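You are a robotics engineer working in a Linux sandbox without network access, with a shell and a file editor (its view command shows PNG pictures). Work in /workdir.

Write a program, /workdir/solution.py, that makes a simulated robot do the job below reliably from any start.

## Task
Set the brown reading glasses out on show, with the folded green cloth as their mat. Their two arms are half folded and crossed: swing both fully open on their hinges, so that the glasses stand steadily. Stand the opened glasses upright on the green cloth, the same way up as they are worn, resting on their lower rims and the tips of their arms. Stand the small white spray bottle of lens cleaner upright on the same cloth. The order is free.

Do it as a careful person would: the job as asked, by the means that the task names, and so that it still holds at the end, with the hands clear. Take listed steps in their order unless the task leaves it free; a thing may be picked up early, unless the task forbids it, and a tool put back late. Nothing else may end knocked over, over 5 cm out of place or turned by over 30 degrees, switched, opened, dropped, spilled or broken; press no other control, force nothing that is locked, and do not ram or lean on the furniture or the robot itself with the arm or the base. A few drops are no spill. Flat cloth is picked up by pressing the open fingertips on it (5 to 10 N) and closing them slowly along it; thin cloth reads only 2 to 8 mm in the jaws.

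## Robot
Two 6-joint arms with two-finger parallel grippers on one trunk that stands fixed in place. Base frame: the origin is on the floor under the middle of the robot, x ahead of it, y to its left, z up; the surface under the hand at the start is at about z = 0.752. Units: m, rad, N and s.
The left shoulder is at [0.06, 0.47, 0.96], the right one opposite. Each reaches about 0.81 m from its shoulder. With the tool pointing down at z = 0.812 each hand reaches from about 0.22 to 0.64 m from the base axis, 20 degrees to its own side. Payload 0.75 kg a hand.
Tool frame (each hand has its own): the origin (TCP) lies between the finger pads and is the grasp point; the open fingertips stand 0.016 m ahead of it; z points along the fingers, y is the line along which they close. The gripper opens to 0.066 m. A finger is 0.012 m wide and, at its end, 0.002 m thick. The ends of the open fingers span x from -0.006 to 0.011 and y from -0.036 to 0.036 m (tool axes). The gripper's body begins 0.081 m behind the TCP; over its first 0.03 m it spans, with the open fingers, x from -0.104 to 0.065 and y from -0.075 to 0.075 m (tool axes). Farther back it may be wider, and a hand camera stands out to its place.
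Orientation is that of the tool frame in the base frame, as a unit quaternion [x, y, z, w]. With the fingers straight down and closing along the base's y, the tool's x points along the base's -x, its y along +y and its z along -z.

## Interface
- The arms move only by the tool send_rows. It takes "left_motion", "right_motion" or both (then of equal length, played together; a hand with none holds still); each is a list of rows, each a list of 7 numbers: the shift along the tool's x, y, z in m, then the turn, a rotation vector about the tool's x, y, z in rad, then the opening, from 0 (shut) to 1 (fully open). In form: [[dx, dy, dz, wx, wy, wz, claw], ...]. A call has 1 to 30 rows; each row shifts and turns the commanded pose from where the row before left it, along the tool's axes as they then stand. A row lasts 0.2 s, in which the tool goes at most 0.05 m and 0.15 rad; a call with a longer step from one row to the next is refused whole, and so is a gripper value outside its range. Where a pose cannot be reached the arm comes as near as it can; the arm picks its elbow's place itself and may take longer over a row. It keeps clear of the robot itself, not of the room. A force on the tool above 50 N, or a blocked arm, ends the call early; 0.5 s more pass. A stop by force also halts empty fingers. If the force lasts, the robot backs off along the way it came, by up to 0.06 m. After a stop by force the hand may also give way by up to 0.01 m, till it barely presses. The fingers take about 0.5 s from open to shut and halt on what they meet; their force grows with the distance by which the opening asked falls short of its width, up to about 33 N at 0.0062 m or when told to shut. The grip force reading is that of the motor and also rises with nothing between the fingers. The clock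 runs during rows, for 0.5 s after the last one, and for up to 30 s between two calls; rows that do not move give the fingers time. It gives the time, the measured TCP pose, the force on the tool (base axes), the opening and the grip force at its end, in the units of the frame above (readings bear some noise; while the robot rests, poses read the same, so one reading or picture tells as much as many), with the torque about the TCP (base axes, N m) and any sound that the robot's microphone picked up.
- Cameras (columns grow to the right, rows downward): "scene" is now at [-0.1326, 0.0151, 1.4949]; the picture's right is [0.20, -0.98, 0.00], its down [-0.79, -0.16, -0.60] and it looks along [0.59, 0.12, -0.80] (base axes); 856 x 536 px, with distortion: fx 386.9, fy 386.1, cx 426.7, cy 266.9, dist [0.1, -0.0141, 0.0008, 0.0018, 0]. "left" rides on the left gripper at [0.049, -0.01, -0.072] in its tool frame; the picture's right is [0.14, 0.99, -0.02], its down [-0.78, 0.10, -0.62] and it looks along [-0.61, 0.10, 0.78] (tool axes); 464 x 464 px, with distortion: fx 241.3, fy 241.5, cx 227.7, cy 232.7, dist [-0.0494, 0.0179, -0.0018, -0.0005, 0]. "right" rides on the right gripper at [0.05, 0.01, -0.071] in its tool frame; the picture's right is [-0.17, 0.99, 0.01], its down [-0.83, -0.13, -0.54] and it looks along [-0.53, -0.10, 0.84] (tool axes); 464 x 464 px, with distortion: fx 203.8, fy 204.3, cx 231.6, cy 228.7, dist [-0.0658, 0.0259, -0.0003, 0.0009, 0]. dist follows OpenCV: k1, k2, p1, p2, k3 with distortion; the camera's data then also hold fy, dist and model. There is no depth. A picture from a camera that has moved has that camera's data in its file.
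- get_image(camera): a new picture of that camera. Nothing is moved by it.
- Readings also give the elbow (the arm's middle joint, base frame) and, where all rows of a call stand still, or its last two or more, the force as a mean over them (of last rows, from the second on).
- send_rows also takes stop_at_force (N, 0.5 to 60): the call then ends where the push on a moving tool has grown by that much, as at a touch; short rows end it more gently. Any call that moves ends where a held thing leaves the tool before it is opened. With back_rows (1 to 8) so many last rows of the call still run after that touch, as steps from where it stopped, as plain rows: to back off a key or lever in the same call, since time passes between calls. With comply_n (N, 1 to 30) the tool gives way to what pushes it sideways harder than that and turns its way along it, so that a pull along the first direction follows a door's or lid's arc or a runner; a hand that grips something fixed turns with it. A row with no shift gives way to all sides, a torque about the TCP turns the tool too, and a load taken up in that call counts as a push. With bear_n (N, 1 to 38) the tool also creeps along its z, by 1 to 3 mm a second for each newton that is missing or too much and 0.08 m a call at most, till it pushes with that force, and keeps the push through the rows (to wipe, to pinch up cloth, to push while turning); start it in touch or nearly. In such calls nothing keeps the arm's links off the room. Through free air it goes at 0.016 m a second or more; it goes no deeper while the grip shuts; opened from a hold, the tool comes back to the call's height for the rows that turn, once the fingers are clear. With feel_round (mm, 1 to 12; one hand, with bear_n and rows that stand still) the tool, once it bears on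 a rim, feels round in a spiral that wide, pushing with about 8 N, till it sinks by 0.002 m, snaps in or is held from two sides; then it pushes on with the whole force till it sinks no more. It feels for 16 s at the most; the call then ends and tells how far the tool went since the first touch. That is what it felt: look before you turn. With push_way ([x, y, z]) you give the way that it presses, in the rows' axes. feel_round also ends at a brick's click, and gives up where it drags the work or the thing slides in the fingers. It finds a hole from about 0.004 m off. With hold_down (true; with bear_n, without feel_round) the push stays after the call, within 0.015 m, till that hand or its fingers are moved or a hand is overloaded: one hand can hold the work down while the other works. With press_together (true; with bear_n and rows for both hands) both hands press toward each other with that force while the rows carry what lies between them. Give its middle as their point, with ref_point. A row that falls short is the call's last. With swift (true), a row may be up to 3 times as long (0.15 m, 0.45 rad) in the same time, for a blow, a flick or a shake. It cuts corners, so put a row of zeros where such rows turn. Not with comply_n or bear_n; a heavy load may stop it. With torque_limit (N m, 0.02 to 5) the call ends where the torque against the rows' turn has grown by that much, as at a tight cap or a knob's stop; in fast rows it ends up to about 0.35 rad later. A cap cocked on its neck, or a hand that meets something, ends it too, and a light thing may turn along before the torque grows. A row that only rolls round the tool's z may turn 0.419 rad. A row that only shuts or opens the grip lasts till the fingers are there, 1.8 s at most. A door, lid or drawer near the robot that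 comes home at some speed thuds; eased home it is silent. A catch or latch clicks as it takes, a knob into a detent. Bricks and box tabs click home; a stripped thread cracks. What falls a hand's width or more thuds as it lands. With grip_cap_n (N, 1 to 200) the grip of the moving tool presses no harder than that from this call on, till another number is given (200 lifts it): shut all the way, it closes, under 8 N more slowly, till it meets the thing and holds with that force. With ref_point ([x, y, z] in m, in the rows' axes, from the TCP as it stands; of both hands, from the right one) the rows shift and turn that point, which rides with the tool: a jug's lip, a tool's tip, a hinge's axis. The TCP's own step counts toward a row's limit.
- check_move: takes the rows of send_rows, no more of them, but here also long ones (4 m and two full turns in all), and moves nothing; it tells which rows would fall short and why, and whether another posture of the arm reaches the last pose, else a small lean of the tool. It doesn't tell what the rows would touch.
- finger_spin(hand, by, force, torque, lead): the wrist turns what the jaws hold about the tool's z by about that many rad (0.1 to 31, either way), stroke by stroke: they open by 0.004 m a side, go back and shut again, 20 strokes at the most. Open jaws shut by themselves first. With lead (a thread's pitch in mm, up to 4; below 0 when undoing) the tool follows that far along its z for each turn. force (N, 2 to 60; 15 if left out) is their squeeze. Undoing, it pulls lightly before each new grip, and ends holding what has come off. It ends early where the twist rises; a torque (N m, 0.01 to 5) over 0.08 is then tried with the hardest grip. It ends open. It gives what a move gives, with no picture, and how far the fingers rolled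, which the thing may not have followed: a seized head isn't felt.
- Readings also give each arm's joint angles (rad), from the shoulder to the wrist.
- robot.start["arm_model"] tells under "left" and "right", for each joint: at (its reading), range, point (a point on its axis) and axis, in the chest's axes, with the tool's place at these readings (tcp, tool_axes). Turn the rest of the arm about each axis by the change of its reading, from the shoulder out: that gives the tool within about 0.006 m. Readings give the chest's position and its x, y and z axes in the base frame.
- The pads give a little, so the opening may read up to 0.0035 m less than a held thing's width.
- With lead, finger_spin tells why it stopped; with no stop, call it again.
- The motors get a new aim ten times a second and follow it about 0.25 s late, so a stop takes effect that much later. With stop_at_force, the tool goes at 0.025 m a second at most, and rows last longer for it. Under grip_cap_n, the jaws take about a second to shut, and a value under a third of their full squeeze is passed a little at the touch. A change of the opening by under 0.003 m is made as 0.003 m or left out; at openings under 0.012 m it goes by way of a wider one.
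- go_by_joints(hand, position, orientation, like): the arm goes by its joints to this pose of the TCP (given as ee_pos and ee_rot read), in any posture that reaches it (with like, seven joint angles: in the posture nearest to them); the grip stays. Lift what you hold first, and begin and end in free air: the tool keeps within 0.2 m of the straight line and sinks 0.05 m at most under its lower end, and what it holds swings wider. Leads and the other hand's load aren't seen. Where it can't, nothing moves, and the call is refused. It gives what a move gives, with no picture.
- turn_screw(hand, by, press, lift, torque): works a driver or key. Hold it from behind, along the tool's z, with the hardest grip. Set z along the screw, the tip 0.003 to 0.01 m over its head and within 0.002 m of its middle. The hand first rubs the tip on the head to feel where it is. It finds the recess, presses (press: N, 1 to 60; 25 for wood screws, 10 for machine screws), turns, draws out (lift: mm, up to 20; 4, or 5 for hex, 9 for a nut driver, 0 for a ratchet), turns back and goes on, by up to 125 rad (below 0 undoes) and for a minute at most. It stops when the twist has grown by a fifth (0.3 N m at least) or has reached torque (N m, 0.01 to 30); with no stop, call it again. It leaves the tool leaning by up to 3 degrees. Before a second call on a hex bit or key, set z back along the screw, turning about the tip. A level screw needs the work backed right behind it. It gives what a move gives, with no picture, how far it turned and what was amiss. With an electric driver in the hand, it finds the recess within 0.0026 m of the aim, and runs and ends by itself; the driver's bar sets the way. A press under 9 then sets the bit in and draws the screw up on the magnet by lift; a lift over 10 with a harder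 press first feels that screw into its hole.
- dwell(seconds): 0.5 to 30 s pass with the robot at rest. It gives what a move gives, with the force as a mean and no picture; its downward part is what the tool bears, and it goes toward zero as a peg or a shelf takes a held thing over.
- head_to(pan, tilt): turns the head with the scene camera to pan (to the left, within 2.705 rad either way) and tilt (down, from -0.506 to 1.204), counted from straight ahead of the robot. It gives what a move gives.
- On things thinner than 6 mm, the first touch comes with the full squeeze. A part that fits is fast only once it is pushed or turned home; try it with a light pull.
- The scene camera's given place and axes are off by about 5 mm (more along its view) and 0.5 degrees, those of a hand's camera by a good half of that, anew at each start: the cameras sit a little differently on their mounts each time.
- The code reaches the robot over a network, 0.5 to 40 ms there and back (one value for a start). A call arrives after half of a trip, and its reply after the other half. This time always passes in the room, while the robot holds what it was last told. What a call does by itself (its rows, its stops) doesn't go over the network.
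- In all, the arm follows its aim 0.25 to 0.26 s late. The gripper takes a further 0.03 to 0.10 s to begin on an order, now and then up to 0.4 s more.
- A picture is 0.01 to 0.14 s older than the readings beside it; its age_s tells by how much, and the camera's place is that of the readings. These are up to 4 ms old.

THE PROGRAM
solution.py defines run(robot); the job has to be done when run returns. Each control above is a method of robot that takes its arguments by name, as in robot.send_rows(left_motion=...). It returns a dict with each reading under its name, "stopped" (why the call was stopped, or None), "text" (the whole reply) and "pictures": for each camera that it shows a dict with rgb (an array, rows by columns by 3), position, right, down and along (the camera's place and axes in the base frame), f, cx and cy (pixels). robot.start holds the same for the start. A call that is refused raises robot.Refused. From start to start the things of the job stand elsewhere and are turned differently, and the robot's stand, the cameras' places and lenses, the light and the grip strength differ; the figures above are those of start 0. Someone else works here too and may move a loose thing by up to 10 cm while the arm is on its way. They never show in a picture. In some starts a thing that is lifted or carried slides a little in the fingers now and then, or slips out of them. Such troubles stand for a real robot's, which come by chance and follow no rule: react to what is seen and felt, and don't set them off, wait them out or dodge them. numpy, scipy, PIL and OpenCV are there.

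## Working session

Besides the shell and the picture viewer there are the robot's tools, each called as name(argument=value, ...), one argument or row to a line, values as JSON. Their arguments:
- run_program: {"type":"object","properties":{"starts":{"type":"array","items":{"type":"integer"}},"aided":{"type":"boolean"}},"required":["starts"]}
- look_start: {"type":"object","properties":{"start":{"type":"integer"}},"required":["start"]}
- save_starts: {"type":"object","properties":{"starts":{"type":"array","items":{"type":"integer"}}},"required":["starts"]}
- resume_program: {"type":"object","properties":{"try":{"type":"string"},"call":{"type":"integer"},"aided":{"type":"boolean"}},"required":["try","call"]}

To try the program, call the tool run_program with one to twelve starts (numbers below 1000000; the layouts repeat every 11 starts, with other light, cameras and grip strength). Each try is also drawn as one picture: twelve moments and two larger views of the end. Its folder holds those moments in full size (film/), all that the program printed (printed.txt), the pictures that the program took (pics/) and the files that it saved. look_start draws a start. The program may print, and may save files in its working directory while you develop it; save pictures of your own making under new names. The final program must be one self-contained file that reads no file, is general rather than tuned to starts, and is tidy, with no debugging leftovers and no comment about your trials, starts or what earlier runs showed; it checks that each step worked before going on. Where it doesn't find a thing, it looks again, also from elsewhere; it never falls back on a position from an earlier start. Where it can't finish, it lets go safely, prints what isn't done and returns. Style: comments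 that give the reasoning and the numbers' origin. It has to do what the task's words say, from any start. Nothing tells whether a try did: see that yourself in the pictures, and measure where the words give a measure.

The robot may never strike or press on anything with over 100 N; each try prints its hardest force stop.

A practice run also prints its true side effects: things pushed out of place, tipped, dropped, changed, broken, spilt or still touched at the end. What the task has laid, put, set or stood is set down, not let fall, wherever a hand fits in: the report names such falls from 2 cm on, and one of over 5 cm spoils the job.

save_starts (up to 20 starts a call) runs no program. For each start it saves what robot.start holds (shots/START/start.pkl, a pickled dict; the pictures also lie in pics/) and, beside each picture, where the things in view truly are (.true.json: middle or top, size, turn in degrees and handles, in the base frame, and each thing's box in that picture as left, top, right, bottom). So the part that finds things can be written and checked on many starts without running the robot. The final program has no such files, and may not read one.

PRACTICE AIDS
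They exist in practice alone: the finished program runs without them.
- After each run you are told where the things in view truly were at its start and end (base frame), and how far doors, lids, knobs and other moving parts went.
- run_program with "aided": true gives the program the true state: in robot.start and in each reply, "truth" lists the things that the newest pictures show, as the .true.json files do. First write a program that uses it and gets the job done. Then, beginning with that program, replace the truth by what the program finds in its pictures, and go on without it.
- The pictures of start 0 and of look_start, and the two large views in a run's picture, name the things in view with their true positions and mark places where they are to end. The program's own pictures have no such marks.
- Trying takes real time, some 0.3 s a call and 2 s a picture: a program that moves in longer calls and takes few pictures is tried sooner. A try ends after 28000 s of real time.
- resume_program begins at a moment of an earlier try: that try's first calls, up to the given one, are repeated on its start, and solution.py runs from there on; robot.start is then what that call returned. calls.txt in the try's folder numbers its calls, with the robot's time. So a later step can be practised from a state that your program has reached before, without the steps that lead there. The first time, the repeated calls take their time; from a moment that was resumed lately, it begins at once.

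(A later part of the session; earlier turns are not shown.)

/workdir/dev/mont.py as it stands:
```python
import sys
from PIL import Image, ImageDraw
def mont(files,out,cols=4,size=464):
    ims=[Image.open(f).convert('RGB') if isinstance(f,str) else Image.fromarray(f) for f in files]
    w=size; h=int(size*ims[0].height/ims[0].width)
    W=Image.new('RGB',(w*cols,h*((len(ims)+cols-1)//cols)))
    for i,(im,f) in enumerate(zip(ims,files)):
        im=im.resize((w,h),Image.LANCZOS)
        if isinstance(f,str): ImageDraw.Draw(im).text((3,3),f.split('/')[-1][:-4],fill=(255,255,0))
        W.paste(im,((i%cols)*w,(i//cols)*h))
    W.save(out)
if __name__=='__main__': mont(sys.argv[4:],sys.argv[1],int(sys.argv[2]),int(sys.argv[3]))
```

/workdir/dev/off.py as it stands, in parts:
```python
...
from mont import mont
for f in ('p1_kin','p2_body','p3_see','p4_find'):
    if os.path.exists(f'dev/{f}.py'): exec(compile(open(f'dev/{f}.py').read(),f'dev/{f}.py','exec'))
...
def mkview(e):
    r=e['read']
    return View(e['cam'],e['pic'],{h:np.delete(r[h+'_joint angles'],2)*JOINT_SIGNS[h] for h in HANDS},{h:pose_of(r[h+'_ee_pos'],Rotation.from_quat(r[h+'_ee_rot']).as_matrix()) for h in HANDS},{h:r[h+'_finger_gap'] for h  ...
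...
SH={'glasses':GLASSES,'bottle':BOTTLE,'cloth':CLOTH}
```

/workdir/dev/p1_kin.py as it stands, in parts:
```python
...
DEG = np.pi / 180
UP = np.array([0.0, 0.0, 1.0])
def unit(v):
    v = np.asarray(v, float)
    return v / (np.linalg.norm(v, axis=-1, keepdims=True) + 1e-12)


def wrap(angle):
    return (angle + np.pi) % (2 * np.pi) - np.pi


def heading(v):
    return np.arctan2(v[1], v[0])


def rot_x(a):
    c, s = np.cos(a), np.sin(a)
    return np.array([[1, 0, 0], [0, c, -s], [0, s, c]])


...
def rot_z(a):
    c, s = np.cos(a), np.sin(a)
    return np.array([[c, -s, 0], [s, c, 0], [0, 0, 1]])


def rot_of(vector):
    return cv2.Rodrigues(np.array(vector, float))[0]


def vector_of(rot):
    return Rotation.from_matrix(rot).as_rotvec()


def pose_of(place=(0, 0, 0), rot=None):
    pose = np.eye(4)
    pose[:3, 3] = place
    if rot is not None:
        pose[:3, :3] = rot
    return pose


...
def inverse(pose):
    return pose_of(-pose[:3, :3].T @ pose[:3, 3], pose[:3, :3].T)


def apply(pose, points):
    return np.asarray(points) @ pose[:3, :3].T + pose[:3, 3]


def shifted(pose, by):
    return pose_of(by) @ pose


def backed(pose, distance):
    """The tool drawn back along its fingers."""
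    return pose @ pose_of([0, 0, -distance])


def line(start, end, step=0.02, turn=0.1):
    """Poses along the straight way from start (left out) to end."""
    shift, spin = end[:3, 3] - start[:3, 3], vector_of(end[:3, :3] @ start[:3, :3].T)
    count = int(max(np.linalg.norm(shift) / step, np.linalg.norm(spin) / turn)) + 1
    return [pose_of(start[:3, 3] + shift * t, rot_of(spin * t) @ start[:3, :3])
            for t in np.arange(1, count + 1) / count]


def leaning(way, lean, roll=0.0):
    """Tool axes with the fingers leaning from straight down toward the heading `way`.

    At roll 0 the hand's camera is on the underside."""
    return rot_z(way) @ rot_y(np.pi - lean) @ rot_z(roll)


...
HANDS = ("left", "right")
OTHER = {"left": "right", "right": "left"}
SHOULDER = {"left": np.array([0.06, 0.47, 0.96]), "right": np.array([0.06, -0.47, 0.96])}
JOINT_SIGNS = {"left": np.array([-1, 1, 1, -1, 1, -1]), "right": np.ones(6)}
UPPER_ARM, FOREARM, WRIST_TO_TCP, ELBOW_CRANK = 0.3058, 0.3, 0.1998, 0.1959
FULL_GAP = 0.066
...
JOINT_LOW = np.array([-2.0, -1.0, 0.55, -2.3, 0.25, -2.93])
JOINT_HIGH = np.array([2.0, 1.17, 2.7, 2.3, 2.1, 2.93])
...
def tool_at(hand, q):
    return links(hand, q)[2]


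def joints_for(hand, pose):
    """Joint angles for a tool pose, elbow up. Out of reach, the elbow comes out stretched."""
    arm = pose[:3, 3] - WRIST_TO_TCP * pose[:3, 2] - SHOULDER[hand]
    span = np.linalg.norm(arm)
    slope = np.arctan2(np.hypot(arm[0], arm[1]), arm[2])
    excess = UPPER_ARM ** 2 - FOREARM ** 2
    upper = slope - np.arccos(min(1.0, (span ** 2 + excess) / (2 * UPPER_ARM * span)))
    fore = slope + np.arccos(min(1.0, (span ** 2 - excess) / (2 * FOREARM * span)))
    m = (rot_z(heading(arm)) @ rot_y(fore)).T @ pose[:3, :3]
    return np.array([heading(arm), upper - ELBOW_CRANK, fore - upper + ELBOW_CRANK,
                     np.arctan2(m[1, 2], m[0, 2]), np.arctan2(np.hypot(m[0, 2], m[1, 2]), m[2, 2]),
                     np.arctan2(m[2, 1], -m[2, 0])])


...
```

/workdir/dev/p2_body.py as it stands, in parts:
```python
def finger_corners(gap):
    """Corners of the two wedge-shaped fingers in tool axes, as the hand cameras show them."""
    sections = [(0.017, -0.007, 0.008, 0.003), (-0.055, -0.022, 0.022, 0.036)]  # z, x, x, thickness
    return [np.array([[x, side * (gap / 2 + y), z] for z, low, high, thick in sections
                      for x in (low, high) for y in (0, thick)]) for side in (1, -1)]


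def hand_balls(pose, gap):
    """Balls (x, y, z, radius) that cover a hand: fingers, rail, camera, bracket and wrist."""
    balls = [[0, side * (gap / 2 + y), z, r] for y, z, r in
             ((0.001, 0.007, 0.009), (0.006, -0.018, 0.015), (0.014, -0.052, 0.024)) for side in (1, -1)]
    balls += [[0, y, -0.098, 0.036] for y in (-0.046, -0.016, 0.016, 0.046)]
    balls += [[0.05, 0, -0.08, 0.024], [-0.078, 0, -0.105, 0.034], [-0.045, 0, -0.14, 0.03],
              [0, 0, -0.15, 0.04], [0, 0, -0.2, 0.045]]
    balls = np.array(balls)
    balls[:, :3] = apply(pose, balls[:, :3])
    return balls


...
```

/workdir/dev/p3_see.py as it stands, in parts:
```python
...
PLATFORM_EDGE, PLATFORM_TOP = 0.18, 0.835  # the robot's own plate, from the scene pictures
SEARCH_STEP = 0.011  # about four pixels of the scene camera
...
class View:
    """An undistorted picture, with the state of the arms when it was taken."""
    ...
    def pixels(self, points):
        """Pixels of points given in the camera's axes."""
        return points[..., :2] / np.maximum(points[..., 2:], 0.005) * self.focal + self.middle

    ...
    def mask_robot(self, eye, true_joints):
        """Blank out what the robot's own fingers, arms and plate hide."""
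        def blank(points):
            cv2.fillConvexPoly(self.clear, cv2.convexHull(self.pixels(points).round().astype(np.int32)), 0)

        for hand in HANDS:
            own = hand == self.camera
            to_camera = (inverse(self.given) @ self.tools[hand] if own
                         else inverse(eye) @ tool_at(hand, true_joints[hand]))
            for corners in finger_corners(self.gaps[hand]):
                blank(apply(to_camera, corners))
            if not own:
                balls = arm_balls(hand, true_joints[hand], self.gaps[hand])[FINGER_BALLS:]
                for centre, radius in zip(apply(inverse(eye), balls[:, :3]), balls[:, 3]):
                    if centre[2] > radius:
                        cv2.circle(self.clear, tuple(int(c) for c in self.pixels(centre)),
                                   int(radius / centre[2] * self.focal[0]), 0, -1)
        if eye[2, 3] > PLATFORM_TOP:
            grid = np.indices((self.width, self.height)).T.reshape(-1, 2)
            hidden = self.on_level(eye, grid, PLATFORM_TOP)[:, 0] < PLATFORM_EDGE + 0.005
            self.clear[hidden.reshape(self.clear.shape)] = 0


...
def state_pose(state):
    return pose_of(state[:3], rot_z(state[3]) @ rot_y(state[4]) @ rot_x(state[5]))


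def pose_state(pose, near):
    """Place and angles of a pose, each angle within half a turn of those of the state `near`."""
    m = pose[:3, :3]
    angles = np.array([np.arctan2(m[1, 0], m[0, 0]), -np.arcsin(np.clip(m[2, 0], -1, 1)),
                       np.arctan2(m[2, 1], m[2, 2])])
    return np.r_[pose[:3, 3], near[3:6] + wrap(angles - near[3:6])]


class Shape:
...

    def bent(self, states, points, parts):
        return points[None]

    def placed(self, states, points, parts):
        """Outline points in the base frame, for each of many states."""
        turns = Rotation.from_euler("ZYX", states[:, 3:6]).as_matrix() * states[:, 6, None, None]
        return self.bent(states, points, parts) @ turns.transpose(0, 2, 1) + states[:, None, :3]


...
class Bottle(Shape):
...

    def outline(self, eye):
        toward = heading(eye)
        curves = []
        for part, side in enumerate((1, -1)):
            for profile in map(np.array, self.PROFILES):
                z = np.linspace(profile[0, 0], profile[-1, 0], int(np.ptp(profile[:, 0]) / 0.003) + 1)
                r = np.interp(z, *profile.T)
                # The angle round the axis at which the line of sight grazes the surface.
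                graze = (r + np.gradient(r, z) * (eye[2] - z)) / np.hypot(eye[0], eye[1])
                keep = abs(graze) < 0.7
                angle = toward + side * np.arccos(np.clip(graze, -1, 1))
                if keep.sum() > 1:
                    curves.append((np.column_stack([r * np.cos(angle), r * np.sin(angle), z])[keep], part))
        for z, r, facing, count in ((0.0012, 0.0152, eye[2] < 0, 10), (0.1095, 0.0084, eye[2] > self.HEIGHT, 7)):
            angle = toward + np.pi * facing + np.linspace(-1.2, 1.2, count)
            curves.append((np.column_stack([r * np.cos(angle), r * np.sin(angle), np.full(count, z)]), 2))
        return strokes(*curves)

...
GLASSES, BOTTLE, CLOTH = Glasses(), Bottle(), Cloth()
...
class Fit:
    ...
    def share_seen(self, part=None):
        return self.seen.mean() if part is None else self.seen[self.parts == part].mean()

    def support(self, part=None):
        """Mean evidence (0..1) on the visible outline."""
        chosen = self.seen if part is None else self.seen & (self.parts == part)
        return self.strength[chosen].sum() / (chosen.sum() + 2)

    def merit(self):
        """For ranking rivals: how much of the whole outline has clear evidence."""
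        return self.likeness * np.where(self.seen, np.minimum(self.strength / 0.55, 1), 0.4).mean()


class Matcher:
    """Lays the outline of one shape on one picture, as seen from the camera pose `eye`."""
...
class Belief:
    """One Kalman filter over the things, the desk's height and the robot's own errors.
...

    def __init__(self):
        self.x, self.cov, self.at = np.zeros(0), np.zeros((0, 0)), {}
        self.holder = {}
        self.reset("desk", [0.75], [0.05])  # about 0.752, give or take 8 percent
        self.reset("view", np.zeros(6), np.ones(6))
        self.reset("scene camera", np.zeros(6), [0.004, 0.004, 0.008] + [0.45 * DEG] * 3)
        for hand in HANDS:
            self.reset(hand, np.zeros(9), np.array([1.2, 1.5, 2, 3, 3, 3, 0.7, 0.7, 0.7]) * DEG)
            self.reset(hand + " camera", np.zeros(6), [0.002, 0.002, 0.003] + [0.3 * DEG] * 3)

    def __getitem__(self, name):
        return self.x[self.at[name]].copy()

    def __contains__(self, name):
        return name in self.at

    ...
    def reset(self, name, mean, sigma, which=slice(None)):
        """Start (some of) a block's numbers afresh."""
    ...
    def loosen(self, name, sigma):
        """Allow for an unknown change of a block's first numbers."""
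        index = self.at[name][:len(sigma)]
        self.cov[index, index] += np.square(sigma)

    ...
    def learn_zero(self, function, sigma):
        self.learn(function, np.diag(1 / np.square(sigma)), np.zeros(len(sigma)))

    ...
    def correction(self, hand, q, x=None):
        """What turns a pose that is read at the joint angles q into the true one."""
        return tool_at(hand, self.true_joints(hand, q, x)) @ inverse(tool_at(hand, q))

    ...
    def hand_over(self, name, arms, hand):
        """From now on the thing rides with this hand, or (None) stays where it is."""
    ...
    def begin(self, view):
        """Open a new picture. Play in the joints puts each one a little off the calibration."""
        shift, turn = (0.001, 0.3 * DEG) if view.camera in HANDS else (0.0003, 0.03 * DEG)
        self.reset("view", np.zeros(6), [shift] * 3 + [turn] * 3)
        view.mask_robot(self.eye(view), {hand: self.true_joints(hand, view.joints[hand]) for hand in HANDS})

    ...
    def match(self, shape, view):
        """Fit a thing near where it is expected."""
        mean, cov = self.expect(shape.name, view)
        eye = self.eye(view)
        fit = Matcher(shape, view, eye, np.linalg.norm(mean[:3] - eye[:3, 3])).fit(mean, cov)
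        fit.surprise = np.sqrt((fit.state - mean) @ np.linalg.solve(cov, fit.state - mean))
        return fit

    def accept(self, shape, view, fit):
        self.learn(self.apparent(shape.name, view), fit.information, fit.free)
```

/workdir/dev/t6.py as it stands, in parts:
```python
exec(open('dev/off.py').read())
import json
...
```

```bash
cd /workdir; python3 - <<'EOF'
s=open('dev/p1_kin.py').read()
a=s.index('def joints_for')
s=s[:a]+'''def joints_for(hand, poses):
    """Joint angles for one or many tool poses, elbow up. Out of reach, the elbow comes out stretched."""
    poses = np.asarray(poses)
    x, y, z = np.moveaxis(poses[..., :3, 3] - WRIST_TO_TCP * poses[..., :3, 2] - SHOULDER[hand], -1, 0)
    span, slope, waist = np.sqrt(x * x + y * y + z * z), np.arctan2(np.hypot(x, y), z), np.arctan2(y, x)
    excess = UPPER_ARM ** 2 - FOREARM ** 2
    upper = slope - np.arccos(np.minimum(1, (span ** 2 + excess) / (2 * UPPER_ARM * span)))
    fore = slope + np.arccos(np.minimum(1, (span ** 2 - excess) / (2 * FOREARM * span)))
    cw, sw, cf, sf = np.cos(waist), np.sin(waist), np.cos(fore), np.sin(fore)
    forearm_axes = np.array([[cw * cf, sw * cf, -sf], [-sw, cw, 0 * cw], [cw * sf, sw * sf, cf]])
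    m = np.einsum("ij...,...jk->ik...", forearm_axes, poses[..., :3, :3])
    return np.stack([waist, upper - ELBOW_CRANK, fore - upper + ELBOW_CRANK, np.arctan2(m[1, 2], m[0, 2]),
                     np.arctan2(np.hypot(m[0, 2], m[1, 2]), m[2, 2]), np.arctan2(m[2, 1], -m[2, 0])], axis=-1)


def joint_room(q):
    """How far the tightest joint is from the end of its allowed range."""
    return np.minimum(q - JOINT_LOW, JOINT_HIGH - q).min(axis=-1)

'''
open('dev/p1_kin.py','w').write(s)
s=open('dev/p2_body.py').read()
a=s.index('def hand_balls')
s=s[:a]+'''def moved_balls(poses, balls):
    """Balls (x, y, z, radius), carried to one or many poses."""
    poses = np.asarray(poses)
    centres = balls[:, :3] @ np.swapaxes(poses[..., :3, :3], -1, -2) + poses[..., None, :3, 3]
    return np.concatenate([centres, np.broadcast_to(balls[:, 3:], centres.shape[:-1] + (1,))], axis=-1)


def hand_balls(poses, gap):
    """Balls that cover a hand: fingers, rail, camera, bracket and wrist."""
    balls = [[0, side * (gap / 2 + y), z, r] for y, z, r in
             ((0.001, 0.007, 0.009), (0.006, -0.018, 0.015), (0.014, -0.052, 0.024)) for side in (1, -1)]
    balls += [[0, y, -0.098, 0.036] for y in (-0.046, -0.016, 0.016, 0.046)]
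    balls += [[0.05, 0, -0.08, 0.024], [-0.078, 0, -0.105, 0.034], [-0.045, 0, -0.14, 0.03],
              [0, 0, -0.15, 0.04], [0, 0, -0.2, 0.045]]
    return moved_balls(poses, np.array(balls))


FINGER_BALLS = 6  # the first so many of the balls are the fingers'


def arm_balls(hand, poses, gap):
    """Balls that cover a hand and its forearm."""
    poses = np.asarray(poses)
    q = joints_for(hand, poses)
    waist, fore = q[..., 0], q[..., 1] + q[..., 2]
    along = np.stack([np.cos(waist) * np.sin(fore), np.sin(waist) * np.sin(fore), np.cos(fore), 0 * fore], axis=-1)
    balls = hand_balls(poses, gap)
    return np.concatenate([balls, balls[..., -1:, :] - along[..., None, :] * np.linspace(0.06, FOREARM, 5)[:, None]],
                          axis=-2)


def ball_gap(a, b):
    """The least distance between two sets of balls (or between many pairs of sets)."""
    a, b = a[..., :, None, :], b[..., None, :, :]
    return (np.linalg.norm(a[..., :3] - b[..., :3], axis=-1) - a[..., 3] - b[..., 3]).min(axis=(-1, -2), initial=1.0)

'''
open('dev/p2_body.py','w').write(s)
s=open('dev/p3_see.py').read()
s=s.replace("arm_balls(hand, true_joints[hand], self","arm_balls(hand, tool_at(hand, true_joints[hand]), self")
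s=s.replace('''    def bent(self, states, points, parts):
        side =''','''    def balls(self, state):
        points, _, parts = (a[::4] for a in self.outline())
        return np.column_stack([self.bent(state[None], points, parts)[0] * state[6], np.full(len(points), 0.005)])

    def bent(self, states, points, parts):
        side =''')
s=s.replace('''    def outline(self, eye):
        toward =''','''    def balls(self, state):
        return np.array([[0, 0, z, r] for z, r in ((0.014, 0.018), (0.035, 0.018), (0.056, 0.018),
                                                   (0.08, 0.014), (0.101, 0.012))]) * state[6]

    def outline(self, eye):
        toward =''')
s=s.replace('''    def __init__(self):
        self.x, self.cov''','''    def __init__(self, joints=None):
        self.x, self.cov''')
s=s.replace('''[0.3 * DEG] * 3)

    def __getitem__''','''[0.3 * DEG] * 3)
        for hand, q in (joints or {}).items():
            # The fingertips lie degrees but only millimetres from their reading: the offsets largely cancel.
            self.learn_zero(lambda x: (tool_at(hand, self.true_joints(hand, q, x)) - tool_at(hand, q))[:3, 3],
                            [0.005] * 3)

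    def __getitem__''')
open('dev/p3_see.py','w').write(s)
EOF
cat > dev/p4_arms.py <<'EOF'

# ---------------------------------------------------------------- moving

class Setback(Exception):
    """A step did not work out; the job looks at how things stand and goes on from there."""


# Friction leaves each joint short of its command by about this much (from the readings).
DEAD_BAND = np.array([0.003, 0.0125, 0.007, 0.003, 0.005, 0.003])


class Arms:
    """Moves the hands to true poses, making up for the believed offsets and for friction."""

    def __init__(self, robot):
        self.robot = robot
        self.read(robot.start)
        self.belief = Belief(self.joints)
        self.lead = {hand: np.zeros(6) for hand in HANDS}  # command less reading, by joint
        self.opening = {hand: FULL_GAP for hand in HANDS}

    def read(self, reply):
        self.reply = reply
        self.tools = {h: pose_of(reply[h + "_ee_pos"], Rotation.from_quat(reply[h + "_ee_rot"]).as_matrix())
                      for h in HANDS}
        self.joints = {h: np.delete(reply[h + "_joint angles"], 2) * JOINT_SIGNS[h] for h in HANDS}
        self.gaps = {h: reply[h + "_finger_gap"] for h in HANDS}

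    def true_joints(self, hand):
        return self.belief.true_joints(hand, self.joints[hand])

    def true_tool(self, hand):
        return self.belief.correction(hand, self.joints[hand]) @ self.tools[hand]

    def room(self, hand, poses):
        """The joints' room at true poses; below 0 they can't be taken."""
        return joint_room(joints_for(hand, poses) - self.belief[hand][:6])

    def picture(self, camera):
        picture = self.robot.get_image(camera=camera)["pictures"][camera]
        view = View(camera, picture, self.joints, self.tools, self.gaps)
        self.belief.begin(view)
        return view

    def send(self, hand, rows, **options):
        for first in range(0, len(rows), 30):
            try:
                self.read(self.robot.send_rows(**{hand + "_motion": rows[first:first + 30]}, **options))
            except self.robot.Refused as refusal:
                raise Setback(f"a move was refused: {refusal}") from refusal
            if self.reply["stopped"]:
                self.lead[hand] = np.zeros(6)
                raise Setback(f"the {hand} hand was stopped: {self.reply['stopped']}")

    def play(self, hand, path, opening=None):
        """Go through these true joint angles, each joint's command leading it by its dead band."""
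        if opening is not None:
            self.opening[hand] = opening
        resting, lead = joints_for(hand, self.tools[hand]), self.lead[hand]
        command, rows = tool_at(hand, resting + lead), []
        for true in path:
            q = 2 * true - self.belief.true_joints(hand, true)
            moves = abs(q - resting) > 0.002
            lead, resting = np.where(moves, DEAD_BAND * np.sign(q - resting), lead), np.where(moves, q, resting)
            for pose in line(command, tool_at(hand, resting + lead), 0.048, 0.145):
                step = inverse(command) @ pose
                rows.append([*step[:3, 3].tolist(), *vector_of(step[:3, :3]).tolist(), self.opening[hand] / FULL_GAP])
                command = pose
        self.lead[hand] = lead
        self.send(hand, rows)
        miss = inverse(self.tools[hand]) @ command
        if np.linalg.norm(miss[:3, 3]) > 0.04 or np.linalg.norm(vector_of(miss[:3, :3])) > 0.2:
            raise Setback(f"the {hand} hand fell short of its aim")

    def follow(self, hand, poses, opening=None):
        self.play(hand, joints_for(hand, poses), opening)

    def straight(self, hand, pose, step=0.015, opening=None, within=None):
        """Go straight to a pose; with `within`, correct until the fingers are that near to it."""
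        self.follow(hand, line(self.true_tool(hand), pose, step), opening)
        for _ in range(3 if within else 0):
            if np.linalg.norm((self.true_tool(hand) - pose)[:3, 3]) > within:
                self.follow(hand, [pose, pose])

    def grip(self, hand, openings, **options):
        """Take the fingers through these openings, one to a row."""
        self.opening[hand] = float(openings[-1])
        self.send(hand, [[0.0] * 6 + [float(gap) / FULL_GAP] for gap in openings], **options)

EOF
cat > dev/p5_job.py <<'EOF'

# ---------------------------------------------------------------- the job

# Out of the scene camera's way: high, near the own shoulder, fingers down.
PARKED = {"left": np.array([-0.25, -0.35, 1.75, 0, 1.55, 0]), "right": np.array([0.25, -0.35, 1.75, 0, 1.55, 0])}
CAMERA_IN_TOOL = np.array([0.05, 0.0, -0.072])
CLEAR_SIGHT = unit([-0.24, 0, 1])  # from the camera, midway between the picture's edge and the fingertips
CARRY_HEIGHT = 0.035  # of a thing's foot over the desk: over the cloth with room for the arms' errors
OPEN_ENOUGH = 2.5 * DEG


def in_order(costs):
    """Indices of the finite costs, the least first."""
    costs = np.asarray(costs)
    return [i for i in np.argsort(costs) if np.isfinite(costs[i])]


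def penalty(room, wanted, least=0.0):
    """0 where there is the wanted room, rising to 1 at the least that will do, infinite below that."""
    return np.where(room < least, np.inf, np.clip((wanted - room) / (wanted - least), 0, None) ** 2)


class Job:
    def __init__(self, robot):
        self.robot = robot
        self.arms = Arms(robot)
        self.belief = self.arms.belief
        self.far = 0.5  # how far ahead the things stood; beyond them the desk is crowded

    # ------------------------------------------------------------ keeping clear

    @property
    def desk(self):
        return self.belief["desk"][0]

    def pose(self, shape):
        return self.belief.pose(shape.name, self.arms)

    def thing_balls(self, *shapes):
        return np.vstack([np.zeros((0, 4))] + [moved_balls(self.pose(s), s.balls(self.belief[s.name]))
                                               for s in shapes if s.name in self.belief])

    def furniture_gap(self, balls):
        """Clearance of an arm's balls from the desk, the robot's plate, and what stands behind the things."""
        x, _, z, radius = np.moveaxis(balls, -1, 0)

        def to_corner(dx, dz):
            return np.hypot(np.maximum(dx, 0), np.maximum(dz, 0)) + np.minimum(np.maximum(dx, dz), 0) - radius

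        plate = to_corner(x - PLATFORM_EDGE, z - PLATFORM_TOP)
        # Behind the things, cases and gadgets stand up to 0.09 high, and a shelf overhangs from 0.22 up.
        clutter = to_corner(self.far + 0.1 - x, z - self.desk - 0.09)
        shelf = to_corner(self.far + 0.06 - x, self.desk + 0.22 - z)
        desk = (z - radius - self.desk - 0.005)[..., FINGER_BALLS:]
        return np.concatenate([plate, clutter, shelf, desk], axis=-1).min(axis=-1)

    def clearance(self, hand, poses, gap, avoid=(GLASSES, BOTTLE), other_arm=True):
        balls, obstacles = arm_balls(hand, poses, gap), self.thing_balls(*avoid)
        if other_arm:
            other = OTHER[hand]
            obstacles = np.vstack([obstacles, arm_balls(other, self.arms.true_tool(other), self.arms.gaps[other])])
        return np.minimum(self.furniture_gap(balls), ball_gap(balls, obstacles))

    def travel(self, hand, pose, opening=None):
        """Swing an empty hand to a pose by its joints, arching as high as it takes to stay clear."""
        start, end = self.arms.true_joints(hand), joints_for(hand, pose)
        gap = max(self.arms.gaps[hand], opening or 0)
        ways = []
        for arch, aside in itertools.product((0, 0.12, 0.25, 0.45), (0, 0.3)):
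            detour = np.array([-aside * JOINT_SIGNS[hand][0], -arch, 0, 0, 0, 0])
            corners = [start, start + detour, end + detour, end]
            path = np.vstack([np.linspace(a, b, int(np.linalg.norm((b - a) * [1.8, 1.8, 1.3, 1, 1, 1]) / 0.13) + 2)[1:]
                              for a, b in zip(corners, corners[1:])])
            gaps = self.clearance(hand, [tool_at(hand, q) for q in path], gap)
            ways.append((np.square(np.clip(0.045 - gaps, 0, None) / 0.02).max() + 0.5 * (arch + aside), path))
        self.arms.play(hand, min(ways, key=lambda way: way[0])[1], opening)

    def park(self, *hands):
        for hand in hands:
            if abs(self.arms.true_joints(hand) - PARKED[hand]).max() > 0.15:
                self.travel(hand, tool_at(hand, PARKED[hand]))

    # ------------------------------------------------------------ looking

    def search(self, shape, view, around=None, radius=0.0):
        """Look for a thing standing anywhere on the desk, or within a radius of a point."""
        eye = self.belief.eye(view)
        step = SEARCH_STEP * (0.4 if shape is BOTTLE else 1)  # the bottle is narrow
        places = np.mgrid[0.2:0.85:step, -0.8:0.8:step, 0:1].reshape(3, -1).T + UP * self.desk
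        like, sizes, sigma = np.r_[np.zeros(6), shape.EXTRA], shape.SIZES, np.array(shape.EXTRA_SIGMA) / 2
        if around is not None:
            places = places[np.linalg.norm(places[:, :2] - around[:2], axis=1) < radius]
        if shape.name in self.belief:
            like[7:] = self.belief[shape.name][7:]
        tilt = 0.01 if view.camera == "scene" else 0.06
        distance = np.linalg.norm(places.mean(axis=0) - eye[:3, 3])
        return Matcher(shape, view, eye, distance).search(places, like, sizes, shape.YAWS,
                                                          np.r_[0.008, 0.008, 0.001, 0.1, tilt, tilt, sigma])

    def rest(self, shape, height=0.0, give=0.0007, tilt=0.5 * DEG):
        """Tell the filter that a thing stands level at this height over the desk mat."""
        index, desk = self.belief.at[shape.name], self.belief.at["desk"]
        self.belief.learn_zero(lambda x: np.r_[x[index[2]] - x[desk] - height, x[index[4:6]]], [give, tilt, tilt])

    def adopt(self, shape, view, fit):
        """Believe a thing to stand where a search has found it."""
        belief, name = self.belief, shape.name
        if name not in belief:
            belief.reset(name, np.r_[fit.state[:6], shape.EXTRA], np.r_[np.ones(6), shape.EXTRA_SIGMA])
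            # Desk and things are scaled together, the things by some percent more.
            belief.learn_zero(lambda x: x[belief.at[name][6]] / shape.EXTRA[0] - x[belief.at["desk"]] / 0.754,
                              [0.07 if shape is GLASSES else 0.03])
        belief.reset(name, fit.state[:6], [0.1, 0.1, 0.1, 0.3, 0.3, 0.3], slice(6))
        self.rest(shape, *((-0.0017, 0.0007) if shape is CLOTH else (0.0, 0.001)))
        belief.accept(shape, view, fit)

    def survey(self):
        self.park(*HANDS)
        self.arms.read(self.robot.head_to(pan=0.0, tilt=0.87))
        view = self.arms.picture("scene")
        for shape in (CLOTH, GLASSES, BOTTLE):
            fits = self.search(shape, view)
            self.adopt(shape, view, fits[0])

    def viewpoint(self, hand, target, distance, prefer=None):
        """The hand's pose, and its cost, for a look at a point; `prefer` is a pose to be near."""
        way = heading(target - SHOULDER[hand])
        grid = np.array(list(itertools.product((-0.8, -0.4, 0, 0.4, 0.8), (0.1, 0.3, 0.5, 0.7, 0.9),
                                               np.arange(-2.5, 2.6, 0.5), (1, 1.25, 1.6))))
        poses = np.array([pose_of(target, leaning(way + turn, lean, roll))
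                          @ pose_of(-CAMERA_IN_TOOL - CLEAR_SIGHT * distance * farther) for turn, lean, roll, farther in grid])
        prefer = self.arms.true_tool(hand) if prefer is None else prefer
        steepness = -(poses[:, :3, :3] @ CLEAR_SIGHT)[:, 2]
        costs = (penalty(self.arms.room(hand, poses), 0.15) + 2 * penalty(self.clearance(hand, poses, FULL_GAP), 0.06, 0.025)
                 + 3 * (grid[:, 3] - 1) + 4 * abs(steepness - 0.8)
                 + 0.3 * abs(joints_for(hand, poses) - joints_for(hand, prefer)).sum(axis=1))
        return poses[costs.argmin()], costs.min()

    def see(self, shape, view):
        """Fit a thing where it is expected, and learn from it if it is there."""
        fit = self.belief.match(shape, view)
        good = fit.share_seen() > 0.25 and fit.support() > 0.45 and fit.surprise < 5 and fit.likeness > 0.4
        if good:
            self.belief.accept(shape, view, fit)
        return fit if good else None

    def look(self, hand, shape, distance=0.23, prefer=None):
        target = self.pose(shape)[:3, 3] + UP * (0.05 if shape is BOTTLE else 0.015)
        pose, cost = self.viewpoint(hand, target, distance, prefer)
        if not np.isfinite(cost):
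            raise Setback(f"the {hand} hand has no view of the {shape.name}")
        self.travel(hand, pose, FULL_GAP)
        view = self.arms.picture(hand)
        if not self.see(shape, view):
            raise Setback(f"the {shape.name}: not where expected")
        return view

    def nearer_hand(self, shape):
        return "left" if self.pose(shape)[1, 3] > 0 else "right"

    # ------------------------------------------------------------ carrying

    def hold_of(self, shape, hand):
        """The tool's pose in the axes of the thing it holds."""
        return inverse(self.pose(shape)) @ self.arms.true_tool(hand)

    def load_cost(self, shape, hand, hold, poses):
        """What speaks against holding a thing at these poses."""
        poses = np.asarray(poses)
        others = [s for s in (GLASSES, BOTTLE) if s is not shape]
        balls = moved_balls(poses, shape.balls(self.belief[shape.name]))
        return (penalty(self.arms.room(hand, poses @ hold), 0.12)
                + penalty(self.clearance(hand, poses @ hold, 0.04, others, other_arm=False), 0.03, 0.004)
                + penalty(ball_gap(balls, self.thing_balls(*others)), 0.03, 0.008))

    def route(self, shape, hand, hold, start, end):
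        """Poses of a carried thing from start to end, round whatever is in the way; None if there is no way."""
        shift = (end - start)[:3, 3]
        turn = wrap(heading(end[:3, 0]) - heading(start[:3, 0]))
        best, least = None, np.inf
        for spin, bow, timing in itertools.product((turn, turn - 2 * np.pi * np.sign(turn)),
                                                   (0, 0.05, -0.05, 0.11, -0.11), (0, 1, -1)):
            cost = 0.2 * abs(spin) + 2 * abs(bow) + 0.05 * abs(timing)
            if cost < least:
                tip = vector_of(rot_z(-spin) @ end[:3, :3] @ start[:3, :3].T)
                count = int(max((np.linalg.norm(shift) + 2 * abs(bow)) / 0.02, abs(spin) / 0.09, np.linalg.norm(tip) / 0.09)) + 2
                poses = [pose_of(start[:3, 3] + shift * t + unit(np.cross(UP, shift)) * bow * 4 * t * (1 - t),
                                 rot_z(spin * (t + timing * t * (1 - t))) @ rot_of(tip * t) @ start[:3, :3])
                         for t in np.linspace(0, 1, count)[1:]]
                cost += self.load_cost(shape, hand, hold, poses).max()
                if cost < least:
                    best, least = np.array(poses), cost
        return best

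    def carry(self, shape, hand, goals):
        """Carry the held thing to the first of these poses that it can get to; its index."""
        hold = self.hold_of(shape, hand)
        for index, goal in enumerate(goals):
            route = self.route(shape, hand, hold, self.pose(shape), goal)
            if route is not None:
                self.arms.follow(hand, route @ hold)
                return index
        return None

    def grasps(self, shape):
        """Ways to hold a thing, as tool poses in its axes, and their costs."""
        size = self.belief[shape.name][6]
        if shape is GLASSES:
            # Across the bridge. Leaning within the lenses' plane is harmless; leaning out of it tips the glasses.
            grid = np.array(list(itertools.product(np.arange(-50, 51, 10) * DEG, np.arange(-24, 25, 6) * DEG, (0, np.pi))))
            holds = [pose_of(GLASSES.BRIDGE * size, rot_x(across) @ leaning(0, along, roll)) for along, across, roll in grid]
            return np.array(holds), (abs(grid[:, 0]) / (45 * DEG)) ** 3 + (abs(grid[:, 1]) / (10 * DEG)) ** 1.5
        # Round the upper body, above the centre of mass and below the pump.
        grid = np.array(list(itertools.product(np.arange(0, 360, 15) * DEG, np.arange(15, 61, 7.5) * DEG)))
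        holds = [pose_of(UP * 0.047 * size, leaning(way, lean)) for way, lean in grid]
        return np.array(holds), ((grid[:, 1] - 30 * DEG) / (25 * DEG)) ** 2

    def goals(self, shape):
        """Poses at which the thing is to stand on the cloth, and their costs."""
        cloth = self.pose(CLOTH)
        top = pose_of(cloth[:3, 3] + UP * CLOTH.TOP * self.belief["cloth"][6], rot_z(heading(cloth[:3, 0])))
        if shape is GLASSES:
            size = self.belief["glasses"][6]
            return (np.array([top @ pose_of([0, 0.003, 0], rot_z(k * np.pi / 2)) @ pose_of([0, -0.165 * size, 0])
                              for k in range(4)]), np.array([0, 0.5, 1, 1.0]))
        return np.array([top @ pose_of(rot=rot_z(a)) for a in np.arange(0, 360, 15) * DEG]), np.zeros(24)

    def choose_grasp(self, shape, hands=HANDS):
        pose = self.pose(shape)
        holds, costs = self.grasps(shape)
        goals, goal_costs = self.goals(shape)
        choices = []
        for hand in hands:
            others = [s for s in (GLASSES, BOTTLE) if s is not shape]
            poses = pose @ holds
            total = (costs + penalty(np.minimum(self.arms.room(hand, poses), self.arms.room(hand, backed(poses, 0.07))), 0.1)
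                     + penalty(self.clearance(hand, poses, 0.045, others, other_arm=False), 0.03, 0.006))
            for i in in_order(total)[:40]:
                onward = (self.load_cost(shape, hand, holds[i], goals) + goal_costs).min()
                choices.append((total[i] + min(onward, 2.5), hand, holds[i]))
        if not choices:
            raise Setback(f"no hand reaches the {shape.name}")
        return min(choices, key=lambda choice: choice[0])[1:]

    def pick_up(self, shape):
        arms, belief = self.arms, self.belief
        hand, hold = self.choose_grasp(shape)
        self.park(OTHER[hand])
        self.look(hand, shape, prefer=self.pose(shape) @ hold)
        hand, hold = self.choose_grasp(shape, [hand])
        self.travel(hand, backed(self.pose(shape) @ hold, 0.06 if shape is GLASSES else 0.095), FULL_GAP)
        if not self.see(shape, arms.picture(hand)):
            raise Setback(f"the {shape.name}: moved before the grasp")
        opening, width = (0.04, 0.004) if shape is GLASSES else (FULL_GAP, 2 * BOTTLE.RADIUS * belief["bottle"][6])
        arms.straight(hand, backed(self.pose(shape) @ hold, 0.045), opening=opening)
        arms.straight(hand, self.pose(shape) @ hold, 0.012, within=0.0015)
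        self.see(shape, arms.picture(hand))
        arms.grip(hand, np.r_[np.linspace(opening, width + 0.006, 4), 0, 0, 0, 0], grip_cap_n=15)
        belief.hand_over(shape.name, arms, hand)
        belief.loosen(shape.name, [0.003, 0.003, 0.003, 0.05, 0.1, 0.15])
        arms.straight(hand, shifted(arms.true_tool(hand), UP * CARRY_HEIGHT), 0.01)
        self.see(shape, arms.picture(hand))
        return hand

    def put_down(self, shape, hand, goal):
        arms, belief = self.arms, self.belief
        arms.straight(hand, shifted(goal, UP * 0.012) @ self.hold_of(shape, hand), 0.008, within=0.0015)
        arms.straight(hand, goal @ self.hold_of(shape, hand), 0.004)
        self.see(shape, arms.picture(hand))
        width = arms.gaps[hand]
        belief.hand_over(shape.name, arms, None)
        arms.grip(hand, np.minimum(width + np.array([0.004, 0.008, 0.012, 0.02, 0.03]), FULL_GAP))
        belief.loosen(shape.name, [0.003, 0.003, 0.005, 0.04, 0.05, 0.05])
        self.see(shape, arms.picture(hand))
        arms.straight(hand, backed(arms.true_tool(hand), 0.07 if shape is GLASSES else 0.1))

    # ------------------------------------------------------------ opening the glasses

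    def push_poses(self, part, axes, stations):
        """Poses (in the glasses' axes) of shut fingers that stand inside an arm at (length, fold, distance)."""
        size, side = self.belief["glasses"][6], GLASSES.SIDES[part]
        hinge = GLASSES.HINGE * [side, 1, 1] * size
        # Where the fingers' four outer edges cross the level of the TCP, which is that of the arm.
        corners = np.vstack([c[1::2] for c in finger_corners(0.0)]) @ axes.T
        tips, roots = corners[[0, 1, 4, 5]], corners[[2, 3, 6, 7]]
        section = tips + (roots - tips) * np.clip(tips[:, 2:] / (tips - roots)[:, 2:], 0, 1)
        poses = []
        for length, fold, distance in stations:
            along = np.array([-side * np.sin(fold), np.cos(fold), 0])
            outward = np.array([side * np.cos(fold), np.sin(fold), 0])
            drop = np.interp(length, GLASSES.ARM[:, 0], GLASSES.ARM[:, 2])
            poses.append(pose_of(hinge + (along * length - UP * drop) * size
                                 - outward * ((section @ outward).max() + distance), axes))
        return np.array(poses)

    def push_path(self, part, axes, beyond):
        """Down between the arms, then round the hinge to the stop and `beyond` (m) farther."""
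        folds = self.belief["glasses"][7:]
        fold, other = max(folds[part - 1], 0), max(folds[2 - part], 0)
        size = self.belief["glasses"][6]
        # Enter as far back as leaves 45 mm between the two arms.
        depth = (1 - 0.045 / size) / max(np.tan(fold) + np.tan(other), 1e-3)
        first = min(depth / np.cos(fold) + 0.08, 0.66)
        stations = [(first, fold, 0.008)] + [(first + (0.66 - first) * t, fold * (1 - t), -beyond * t) for t in np.linspace(0, 1, 5)]
        poses = self.push_poses(part, axes, stations + [(0.66, 0, 0.012)])
        return np.concatenate([backed(poses[:1], 0.06), poses, backed(poses[-1:], 0.06)])

    def plan_push(self, part, holder):
        """Where to hold the glasses and how to turn the other hand for a push; best choices first."""
        pusher, hold, now = OTHER[holder], self.hold_of(GLASSES, holder), self.pose(GLASSES)
        grid = np.array(list(itertools.product(np.arange(-180, 1, 15) * DEG, np.array([25, 35, 45]) * DEG, np.arange(0, 360, 30) * DEG)))
        axes = np.array([leaning(*angles) for angles in grid])
        paths = np.array([self.push_path(part, a, 0.003)[[0, 1, 4, 6, 8]] for a in axes])
        balls = hand_balls(paths, 0.0)
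        glasses = GLASSES.balls(self.belief["glasses"])
        costs = (2 * penalty(ball_gap(balls, hand_balls(hold, 0.004)).min(axis=1), 0.035, 0.01)
                 + penalty(ball_gap(balls[:, :, 4:], glasses).min(axis=1), 0.015, 0.003)
                 + (grid[:, 1] / (45 * DEG)) ** 2 + 2 * axes[:, 0, 2] ** 2)
        usable = in_order(costs)[:80]
        stations = np.array([pose_of([x, y, self.desk + CARRY_HEIGHT], rot_z(yaw)) for x in np.arange(0.3, self.far - 0.03, 0.04)
                             for y in np.arange(-0.2, 0.21, 0.05) for yaw in np.arange(0, 360, 15) * DEG] + [now])
        turns = abs(wrap(heading(stations[:, :3, 0].T) - heading(now[:3, 0])))
        station_costs = (self.load_cost(GLASSES, holder, hold, stations) + 0.15 * turns
                         + np.linalg.norm((stations - now)[:, :3, 3], axis=1))
        plans = []
        for s in in_order(station_costs) if usable else []:
            poses = stations[s] @ paths[usable]
            total = station_costs[s] + costs[usable] + penalty(self.arms.room(pusher, poses).min(axis=1), 0.2, 0.05)
            for i in in_order(total)[:2]:
                gap = self.clearance(pusher, poses[i], 0.0, [BOTTLE], other_arm=False).min()
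                gap = min(gap, ball_gap(arm_balls(pusher, poses[i], 0.0), arm_balls(holder, stations[s] @ hold, 0.004)).min())
                plans.append((total[i] + penalty(gap, 0.025, 0.008), stations[s], axes[usable[i]]))
        return [plans[i] for i in in_order([plan[0] for plan in plans])]

    def open_arm(self, part, holder):
        arms, pusher = self.arms, OTHER[holder]
        plans = self.plan_push(part, holder)[:30]
        index = self.carry(GLASSES, holder, [plan[1] for plan in plans])
        if index is None:
            raise Setback("no place where both hands reach the glasses")
        axes = plans[index][2]
        self.look(pusher, GLASSES, prefer=self.pose(GLASSES) @ self.push_path(part, axes, 0)[0])
        for beyond in (0.002, 0.005, 0.009):
            self.travel(pusher, self.pose(GLASSES) @ self.push_path(part, axes, beyond)[0], 0.0)
            self.see(GLASSES, arms.picture(pusher))
            path = self.pose(GLASSES) @ self.push_path(part, axes, beyond)
            arms.straight(pusher, backed(path[1], 0.03), within=0.003)
            arms.straight(pusher, path[1], 0.01)
            self.see(GLASSES, arms.picture(pusher))
            arms.follow(pusher, [p for a, b in zip(path[1:-3], path[2:-2]) for p in line(a, b, 0.006)])
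            arms.straight(pusher, path[-3], within=0.0015)
            self.belief.reset("glasses", 3 * DEG, 10 * DEG, 6 + part)
            self.belief.loosen("glasses", [0.001, 0.001, 0.001, 0.03, 0.03, 0.03])
            self.see(GLASSES, arms.picture(pusher))
            self.see(GLASSES, arms.picture(holder))
            arms.follow(pusher, line(path[-3], path[-2], 0.006) + line(path[-2], path[-1]))
            self.belief.loosen("glasses", [0.001, 0.001, 0.001, 0.03, 0.03, 0.03, 0, 0.05, 0.05])
            self.look(pusher, GLASSES)
            if self.belief["glasses"][6 + part] < OPEN_ENOUGH:
                return
        raise Setback("an arm of the glasses does not open")

    def stand_on_cloth(self, shape, hand):
        goals, costs = self.goals(shape)
        order = in_order(costs + self.load_cost(shape, hand, self.hold_of(shape, hand), goals))
        rise = 0.025 if shape is GLASSES else 0.07
        if shape is BOTTLE:
            self.arms.straight(hand, shifted(self.arms.true_tool(hand), UP * 0.045))
        index = self.carry(shape, hand, shifted(goals[order], UP * rise)) if order else None
        if index is None:
            raise Setback("cloth out of reach")
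        view = self.arms.picture(hand)
        self.see(shape, view)
        self.see(CLOTH, view)
        self.put_down(shape, hand, self.goals(shape)[0][order[index]])
        self.see(CLOTH, self.look(hand, shape, 0.27))

    def run(self):
        self.survey()
        hand = self.nearer_hand(CLOTH)
        self.look(hand, CLOTH, 0.3)
        self.far = (self.pose(GLASSES)[0, 3] + self.pose(BOTTLE)[0, 3]) / 2
        holder = self.pick_up(GLASSES)
        for part in 1 + np.argsort(self.belief["glasses"][7:]):
            self.open_arm(part, holder)
        self.park(OTHER[holder])
        self.stand_on_cloth(GLASSES, holder)
        self.stand_on_cloth(BOTTLE, self.pick_up(BOTTLE))
        self.park(*HANDS)


def run(robot):
    Job(robot).run()
EOF
cat > dev/tail.py <<'EOF'


# ======== development hooks (not part of the final program)
import pickle as _pk, time as _time, traceback as _tb
def _true_state(T,name):
    if name=='glasses':
        l,r=T['reading glasses left temple'],T['reading glasses right temple']
        a,b=np.array(l['pivot']),np.array(r['pivot']); D=np.linalg.norm(a-b); X=unit(a-b); Z=np.array(l['axis']); Z=unit(Z-X*(Z@X))
        R=np.c_[X,np.cross(Z,X),Z]@rot_x(1.4*DEG)
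        return np.r_[pose_state(pose_of((a+b)/2-R@[0,-.3,.231]*D,R),np.zeros(6)),D,l['now']*DEG,r['now']*DEG]
    if name=='bottle':
        b=T['spray bottle']; return np.r_[b['centre'][:2],b['foot_top_z'][0],0,0,b['tilt']*DEG,max(b['size'])/.083]
    c=T['folded cleaning cloth']; k=np.array(c['corners'])[:,:2]; e1=(k[1]-k[0]+k[2]-k[3])/2; e2=(k[2]-k[1]+k[3]-k[0])/2
    if np.linalg.norm(e1)>np.linalg.norm(e2): e1,e2=e2,e1
    s=(np.linalg.norm(e1)+np.linalg.norm(e2))/(.1486+.167)
    return np.r_[k.mean(0),c['centre'][2]-.01*s,heading(e1),0,0,s]
def _f(v,n=1): return '['+' '.join(f'{a:.{n}f}' for a in np.ravel(v))+']'
def _fs(d,n=0):
    d=np.array(d); return _f(np.r_[d[:3]*1e3,wrap(d[3:6])/DEG,d[6]*(1e3 if len(d)>7 else 100),d[7:]/DEG],n)
class _Spy:
    def __init__(s,r): s.r=r; s.start=r.start; s.Refused=r.Refused; s.last=r.start; s.log=[]; s.truth={}; s.n=0; s.calls=open('moves.txt','w')
    def __getattr__(s,k):
        def call(**kw):
            s.n+=1; rep=getattr(s.r,k)(**kw)
            if k=='get_image':
                s.truth={t['name']:t for t in rep.get('truth') or []}; c=kw['camera']; B=_job.belief
                s.log.append(dict(cam=c,n=s.n,pic=dict(rep['pictures'][c]),truth=s.truth,belief=(B.x.copy(),B.cov.copy(),dict(B.at),dict(B.holder)),read={k:v for k,v in s.last.items() if k not in('pictures','text','truth')}))
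            elif 'left_ee_pos' in rep:
                s.last=rep
                extra=[l for l in rep['text'].split('\n') if not l.startswith(('left_','right_','time_s','chest','head','left joints','right joints'))]
                if extra: print(f'#{s.n} !!',extra)
                for h in HANDS:
                    if h+'_motion' in kw: print(s.n,rep['time_s'],h,len(kw[h+'_motion']),rep[h+'_ee_pos'],rep[h+'_joint angles'],'F',rep[h+'_wrist_force'],'gap',rep[h+'_finger_gap'],rep[h+'_grasp_force'],'other',rep[OTHER[h]+'_finger_gap'],file=s.calls,flush=True)
            return rep
        return call
def _wrap(cls,name,after=None):
    f=getattr(cls,name,None)
    if f is None: return
    def g(self,*a,**k):
        if after is None: print(f"#{_spy.n} t={_spy.last['time_s']:.0f} {name}",*[getattr(x,'name',x) for x in a if isinstance(x,(str,int,np.integer,Shape))])
        r=f(self,*a,**k)
        if after: after(self,a,r)
        return r
    setattr(cls,name,g)
def _acc(B,a,r):
    sh,v=a[0],a[1]; st=np.r_[pose_state(B.pose(sh.name,v),np.zeros(6)),B[sh.name][6:]]; o='      ok '+_fs(st)
    try:
        t=_true_state(_spy.truth,sh.name); d=st-t
        if sh is CLOTH: d[3]=wrap(2*d[3])/2
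        if sh is BOTTLE: d[3]=0
        o+=' err '+_fs(d,1)+(' fold '+_f(t[7:]/DEG) if sh is GLASSES else '')
    except KeyError: pass
    print(o)
def _mat(B,a,f):
    print(f"   #{_spy.n} {a[1].camera[0]}:{a[0].name} sup {f.support():.2f} seen {f.share_seen():.2f} sur {f.surprise:.1f} L{f.likeness:.2f}",_f([f.support(p) for p in np.unique(f.parts)],2),'gaps',_f([a[1].gaps[h]*1e3 for h in HANDS]))
    _spy.log[-1].setdefault('fits',[]).append((a[0].name,f.state,B.eye(a[1])))
_wrap(Belief,'accept',_acc); _wrap(Belief,'match',_mat)
_wrap(Job,'search',lambda s,a,r: print(f'   #{_spy.n} search',a[0].name,a[1].camera,[f'{f.merit():.2f}/{f.support():.2f}@'+_f(f.state[:2],2) for f in r[:3]]))
_wrap(Job,'plan_push',lambda s,a,r: r and print('   plans',len(r),f'{r[0][0]:.2f}',_f(r[0][1][:3,3],2),round(heading(r[0][1][:3,0])/DEG),'z',_f(r[0][2][:,2],2),'x',_f(r[0][2][:,0],2)))
_wrap(Job,'choose_grasp',lambda s,a,r: print('   grasp',r[0],'z',_f(r[1][:3,2],2),'x',_f(r[1][:3,0],2)))
for _n in ('survey','pick_up','open_arm','stand_on_cloth','put_down','locate','recover','set_aside'): _wrap(Job,_n)
def run(robot):
    global _spy,_job
    _spy=_Spy(robot); t=_time.process_time()
    try: _job=Job(_spy); _job.run()
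    except Exception: print(_tb.format_exc()[-900:])
    print('cpu',round(_time.process_time()-t),'desk',round(_job.desk,4),*[_f(_job.belief[h][:6]/DEG) for h in HANDS])
    for e in _spy.log: e['pic']['rgb']=cv2.imencode('.png',e['pic']['rgb'])[1]
    _pk.dump(_spy.log,open('log.pkl','wb'))
EOF
cat > dev/build.sh <<'EOF'
#!/bin/bash
cd /workdir; cat dev/p1_kin.py dev/p2_body.py dev/p3_see.py dev/p4_arms.py dev/p5_job.py > solution.py
[ "$1" = final ] || cat dev/tail.py >> solution.py
python3 -c "import solution"
EOF
chmod +x dev/build.sh; sed -i "s/'p4_find'/'p4_arms','p5_job'/" dev/off.py; cat >> dev/off.py <<'EOF'
def load(d):
    log=pickle.load(open(d+'/log.pkl','rb'))
    for e in log: e['pic']['rgb']=cv2.imdecode(e['pic']['rgb'],1)
    return log
def belief_of(e):
    B=Belief(); B.x,B.cov,B.at,B.holder=[a.copy() for a in e['belief']]; return B
EOF
cat > dev/show.py <<'EOF'
# usage: show.py rundir cols size call numbers...  -> v/a.png (pictures with fitted outlines)
exec(open('dev/off.py').read())
ims=[]; size=int(sys.argv[3])
for e in load(sys.argv[1]):
    if str(e['n']) not in sys.argv[4:]: continue
    v=mkview(e); im=cv2.resize((255*(v.rgb/255.)**.65).astype('uint8'),None,fx=2,fy=2,interpolation=cv2.INTER_CUBIC)
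    for name,st,eye in e.get('fits',[]):
        sh=SH[name]; o=sh.outline(apply(inverse(state_pose(st)),eye[:3,3])/st[6])
        for u in np.clip(v.pixels(apply(inverse(eye),sh.placed(st[None],o[0],o[2])[0])),-9,2000): cv2.circle(im,tuple(int(a) for a in np.round(u*2+.5)),2 if e['cam']!='scene' else 1,(255,255,0),-1)
    if e['cam']=='scene': im=im[180:900,496:1216]
    im=cv2.resize(im,(size,size),interpolation=cv2.INTER_AREA); cv2.putText(im,f"{e['n']}{e['cam'][0]}",(3,14),0,.5,(255,255,255)); ims.append(im)
mont(ims,'v/a.png',int(sys.argv[2]),size)
EOF
dev/build.sh
```

```text
(no output)
```

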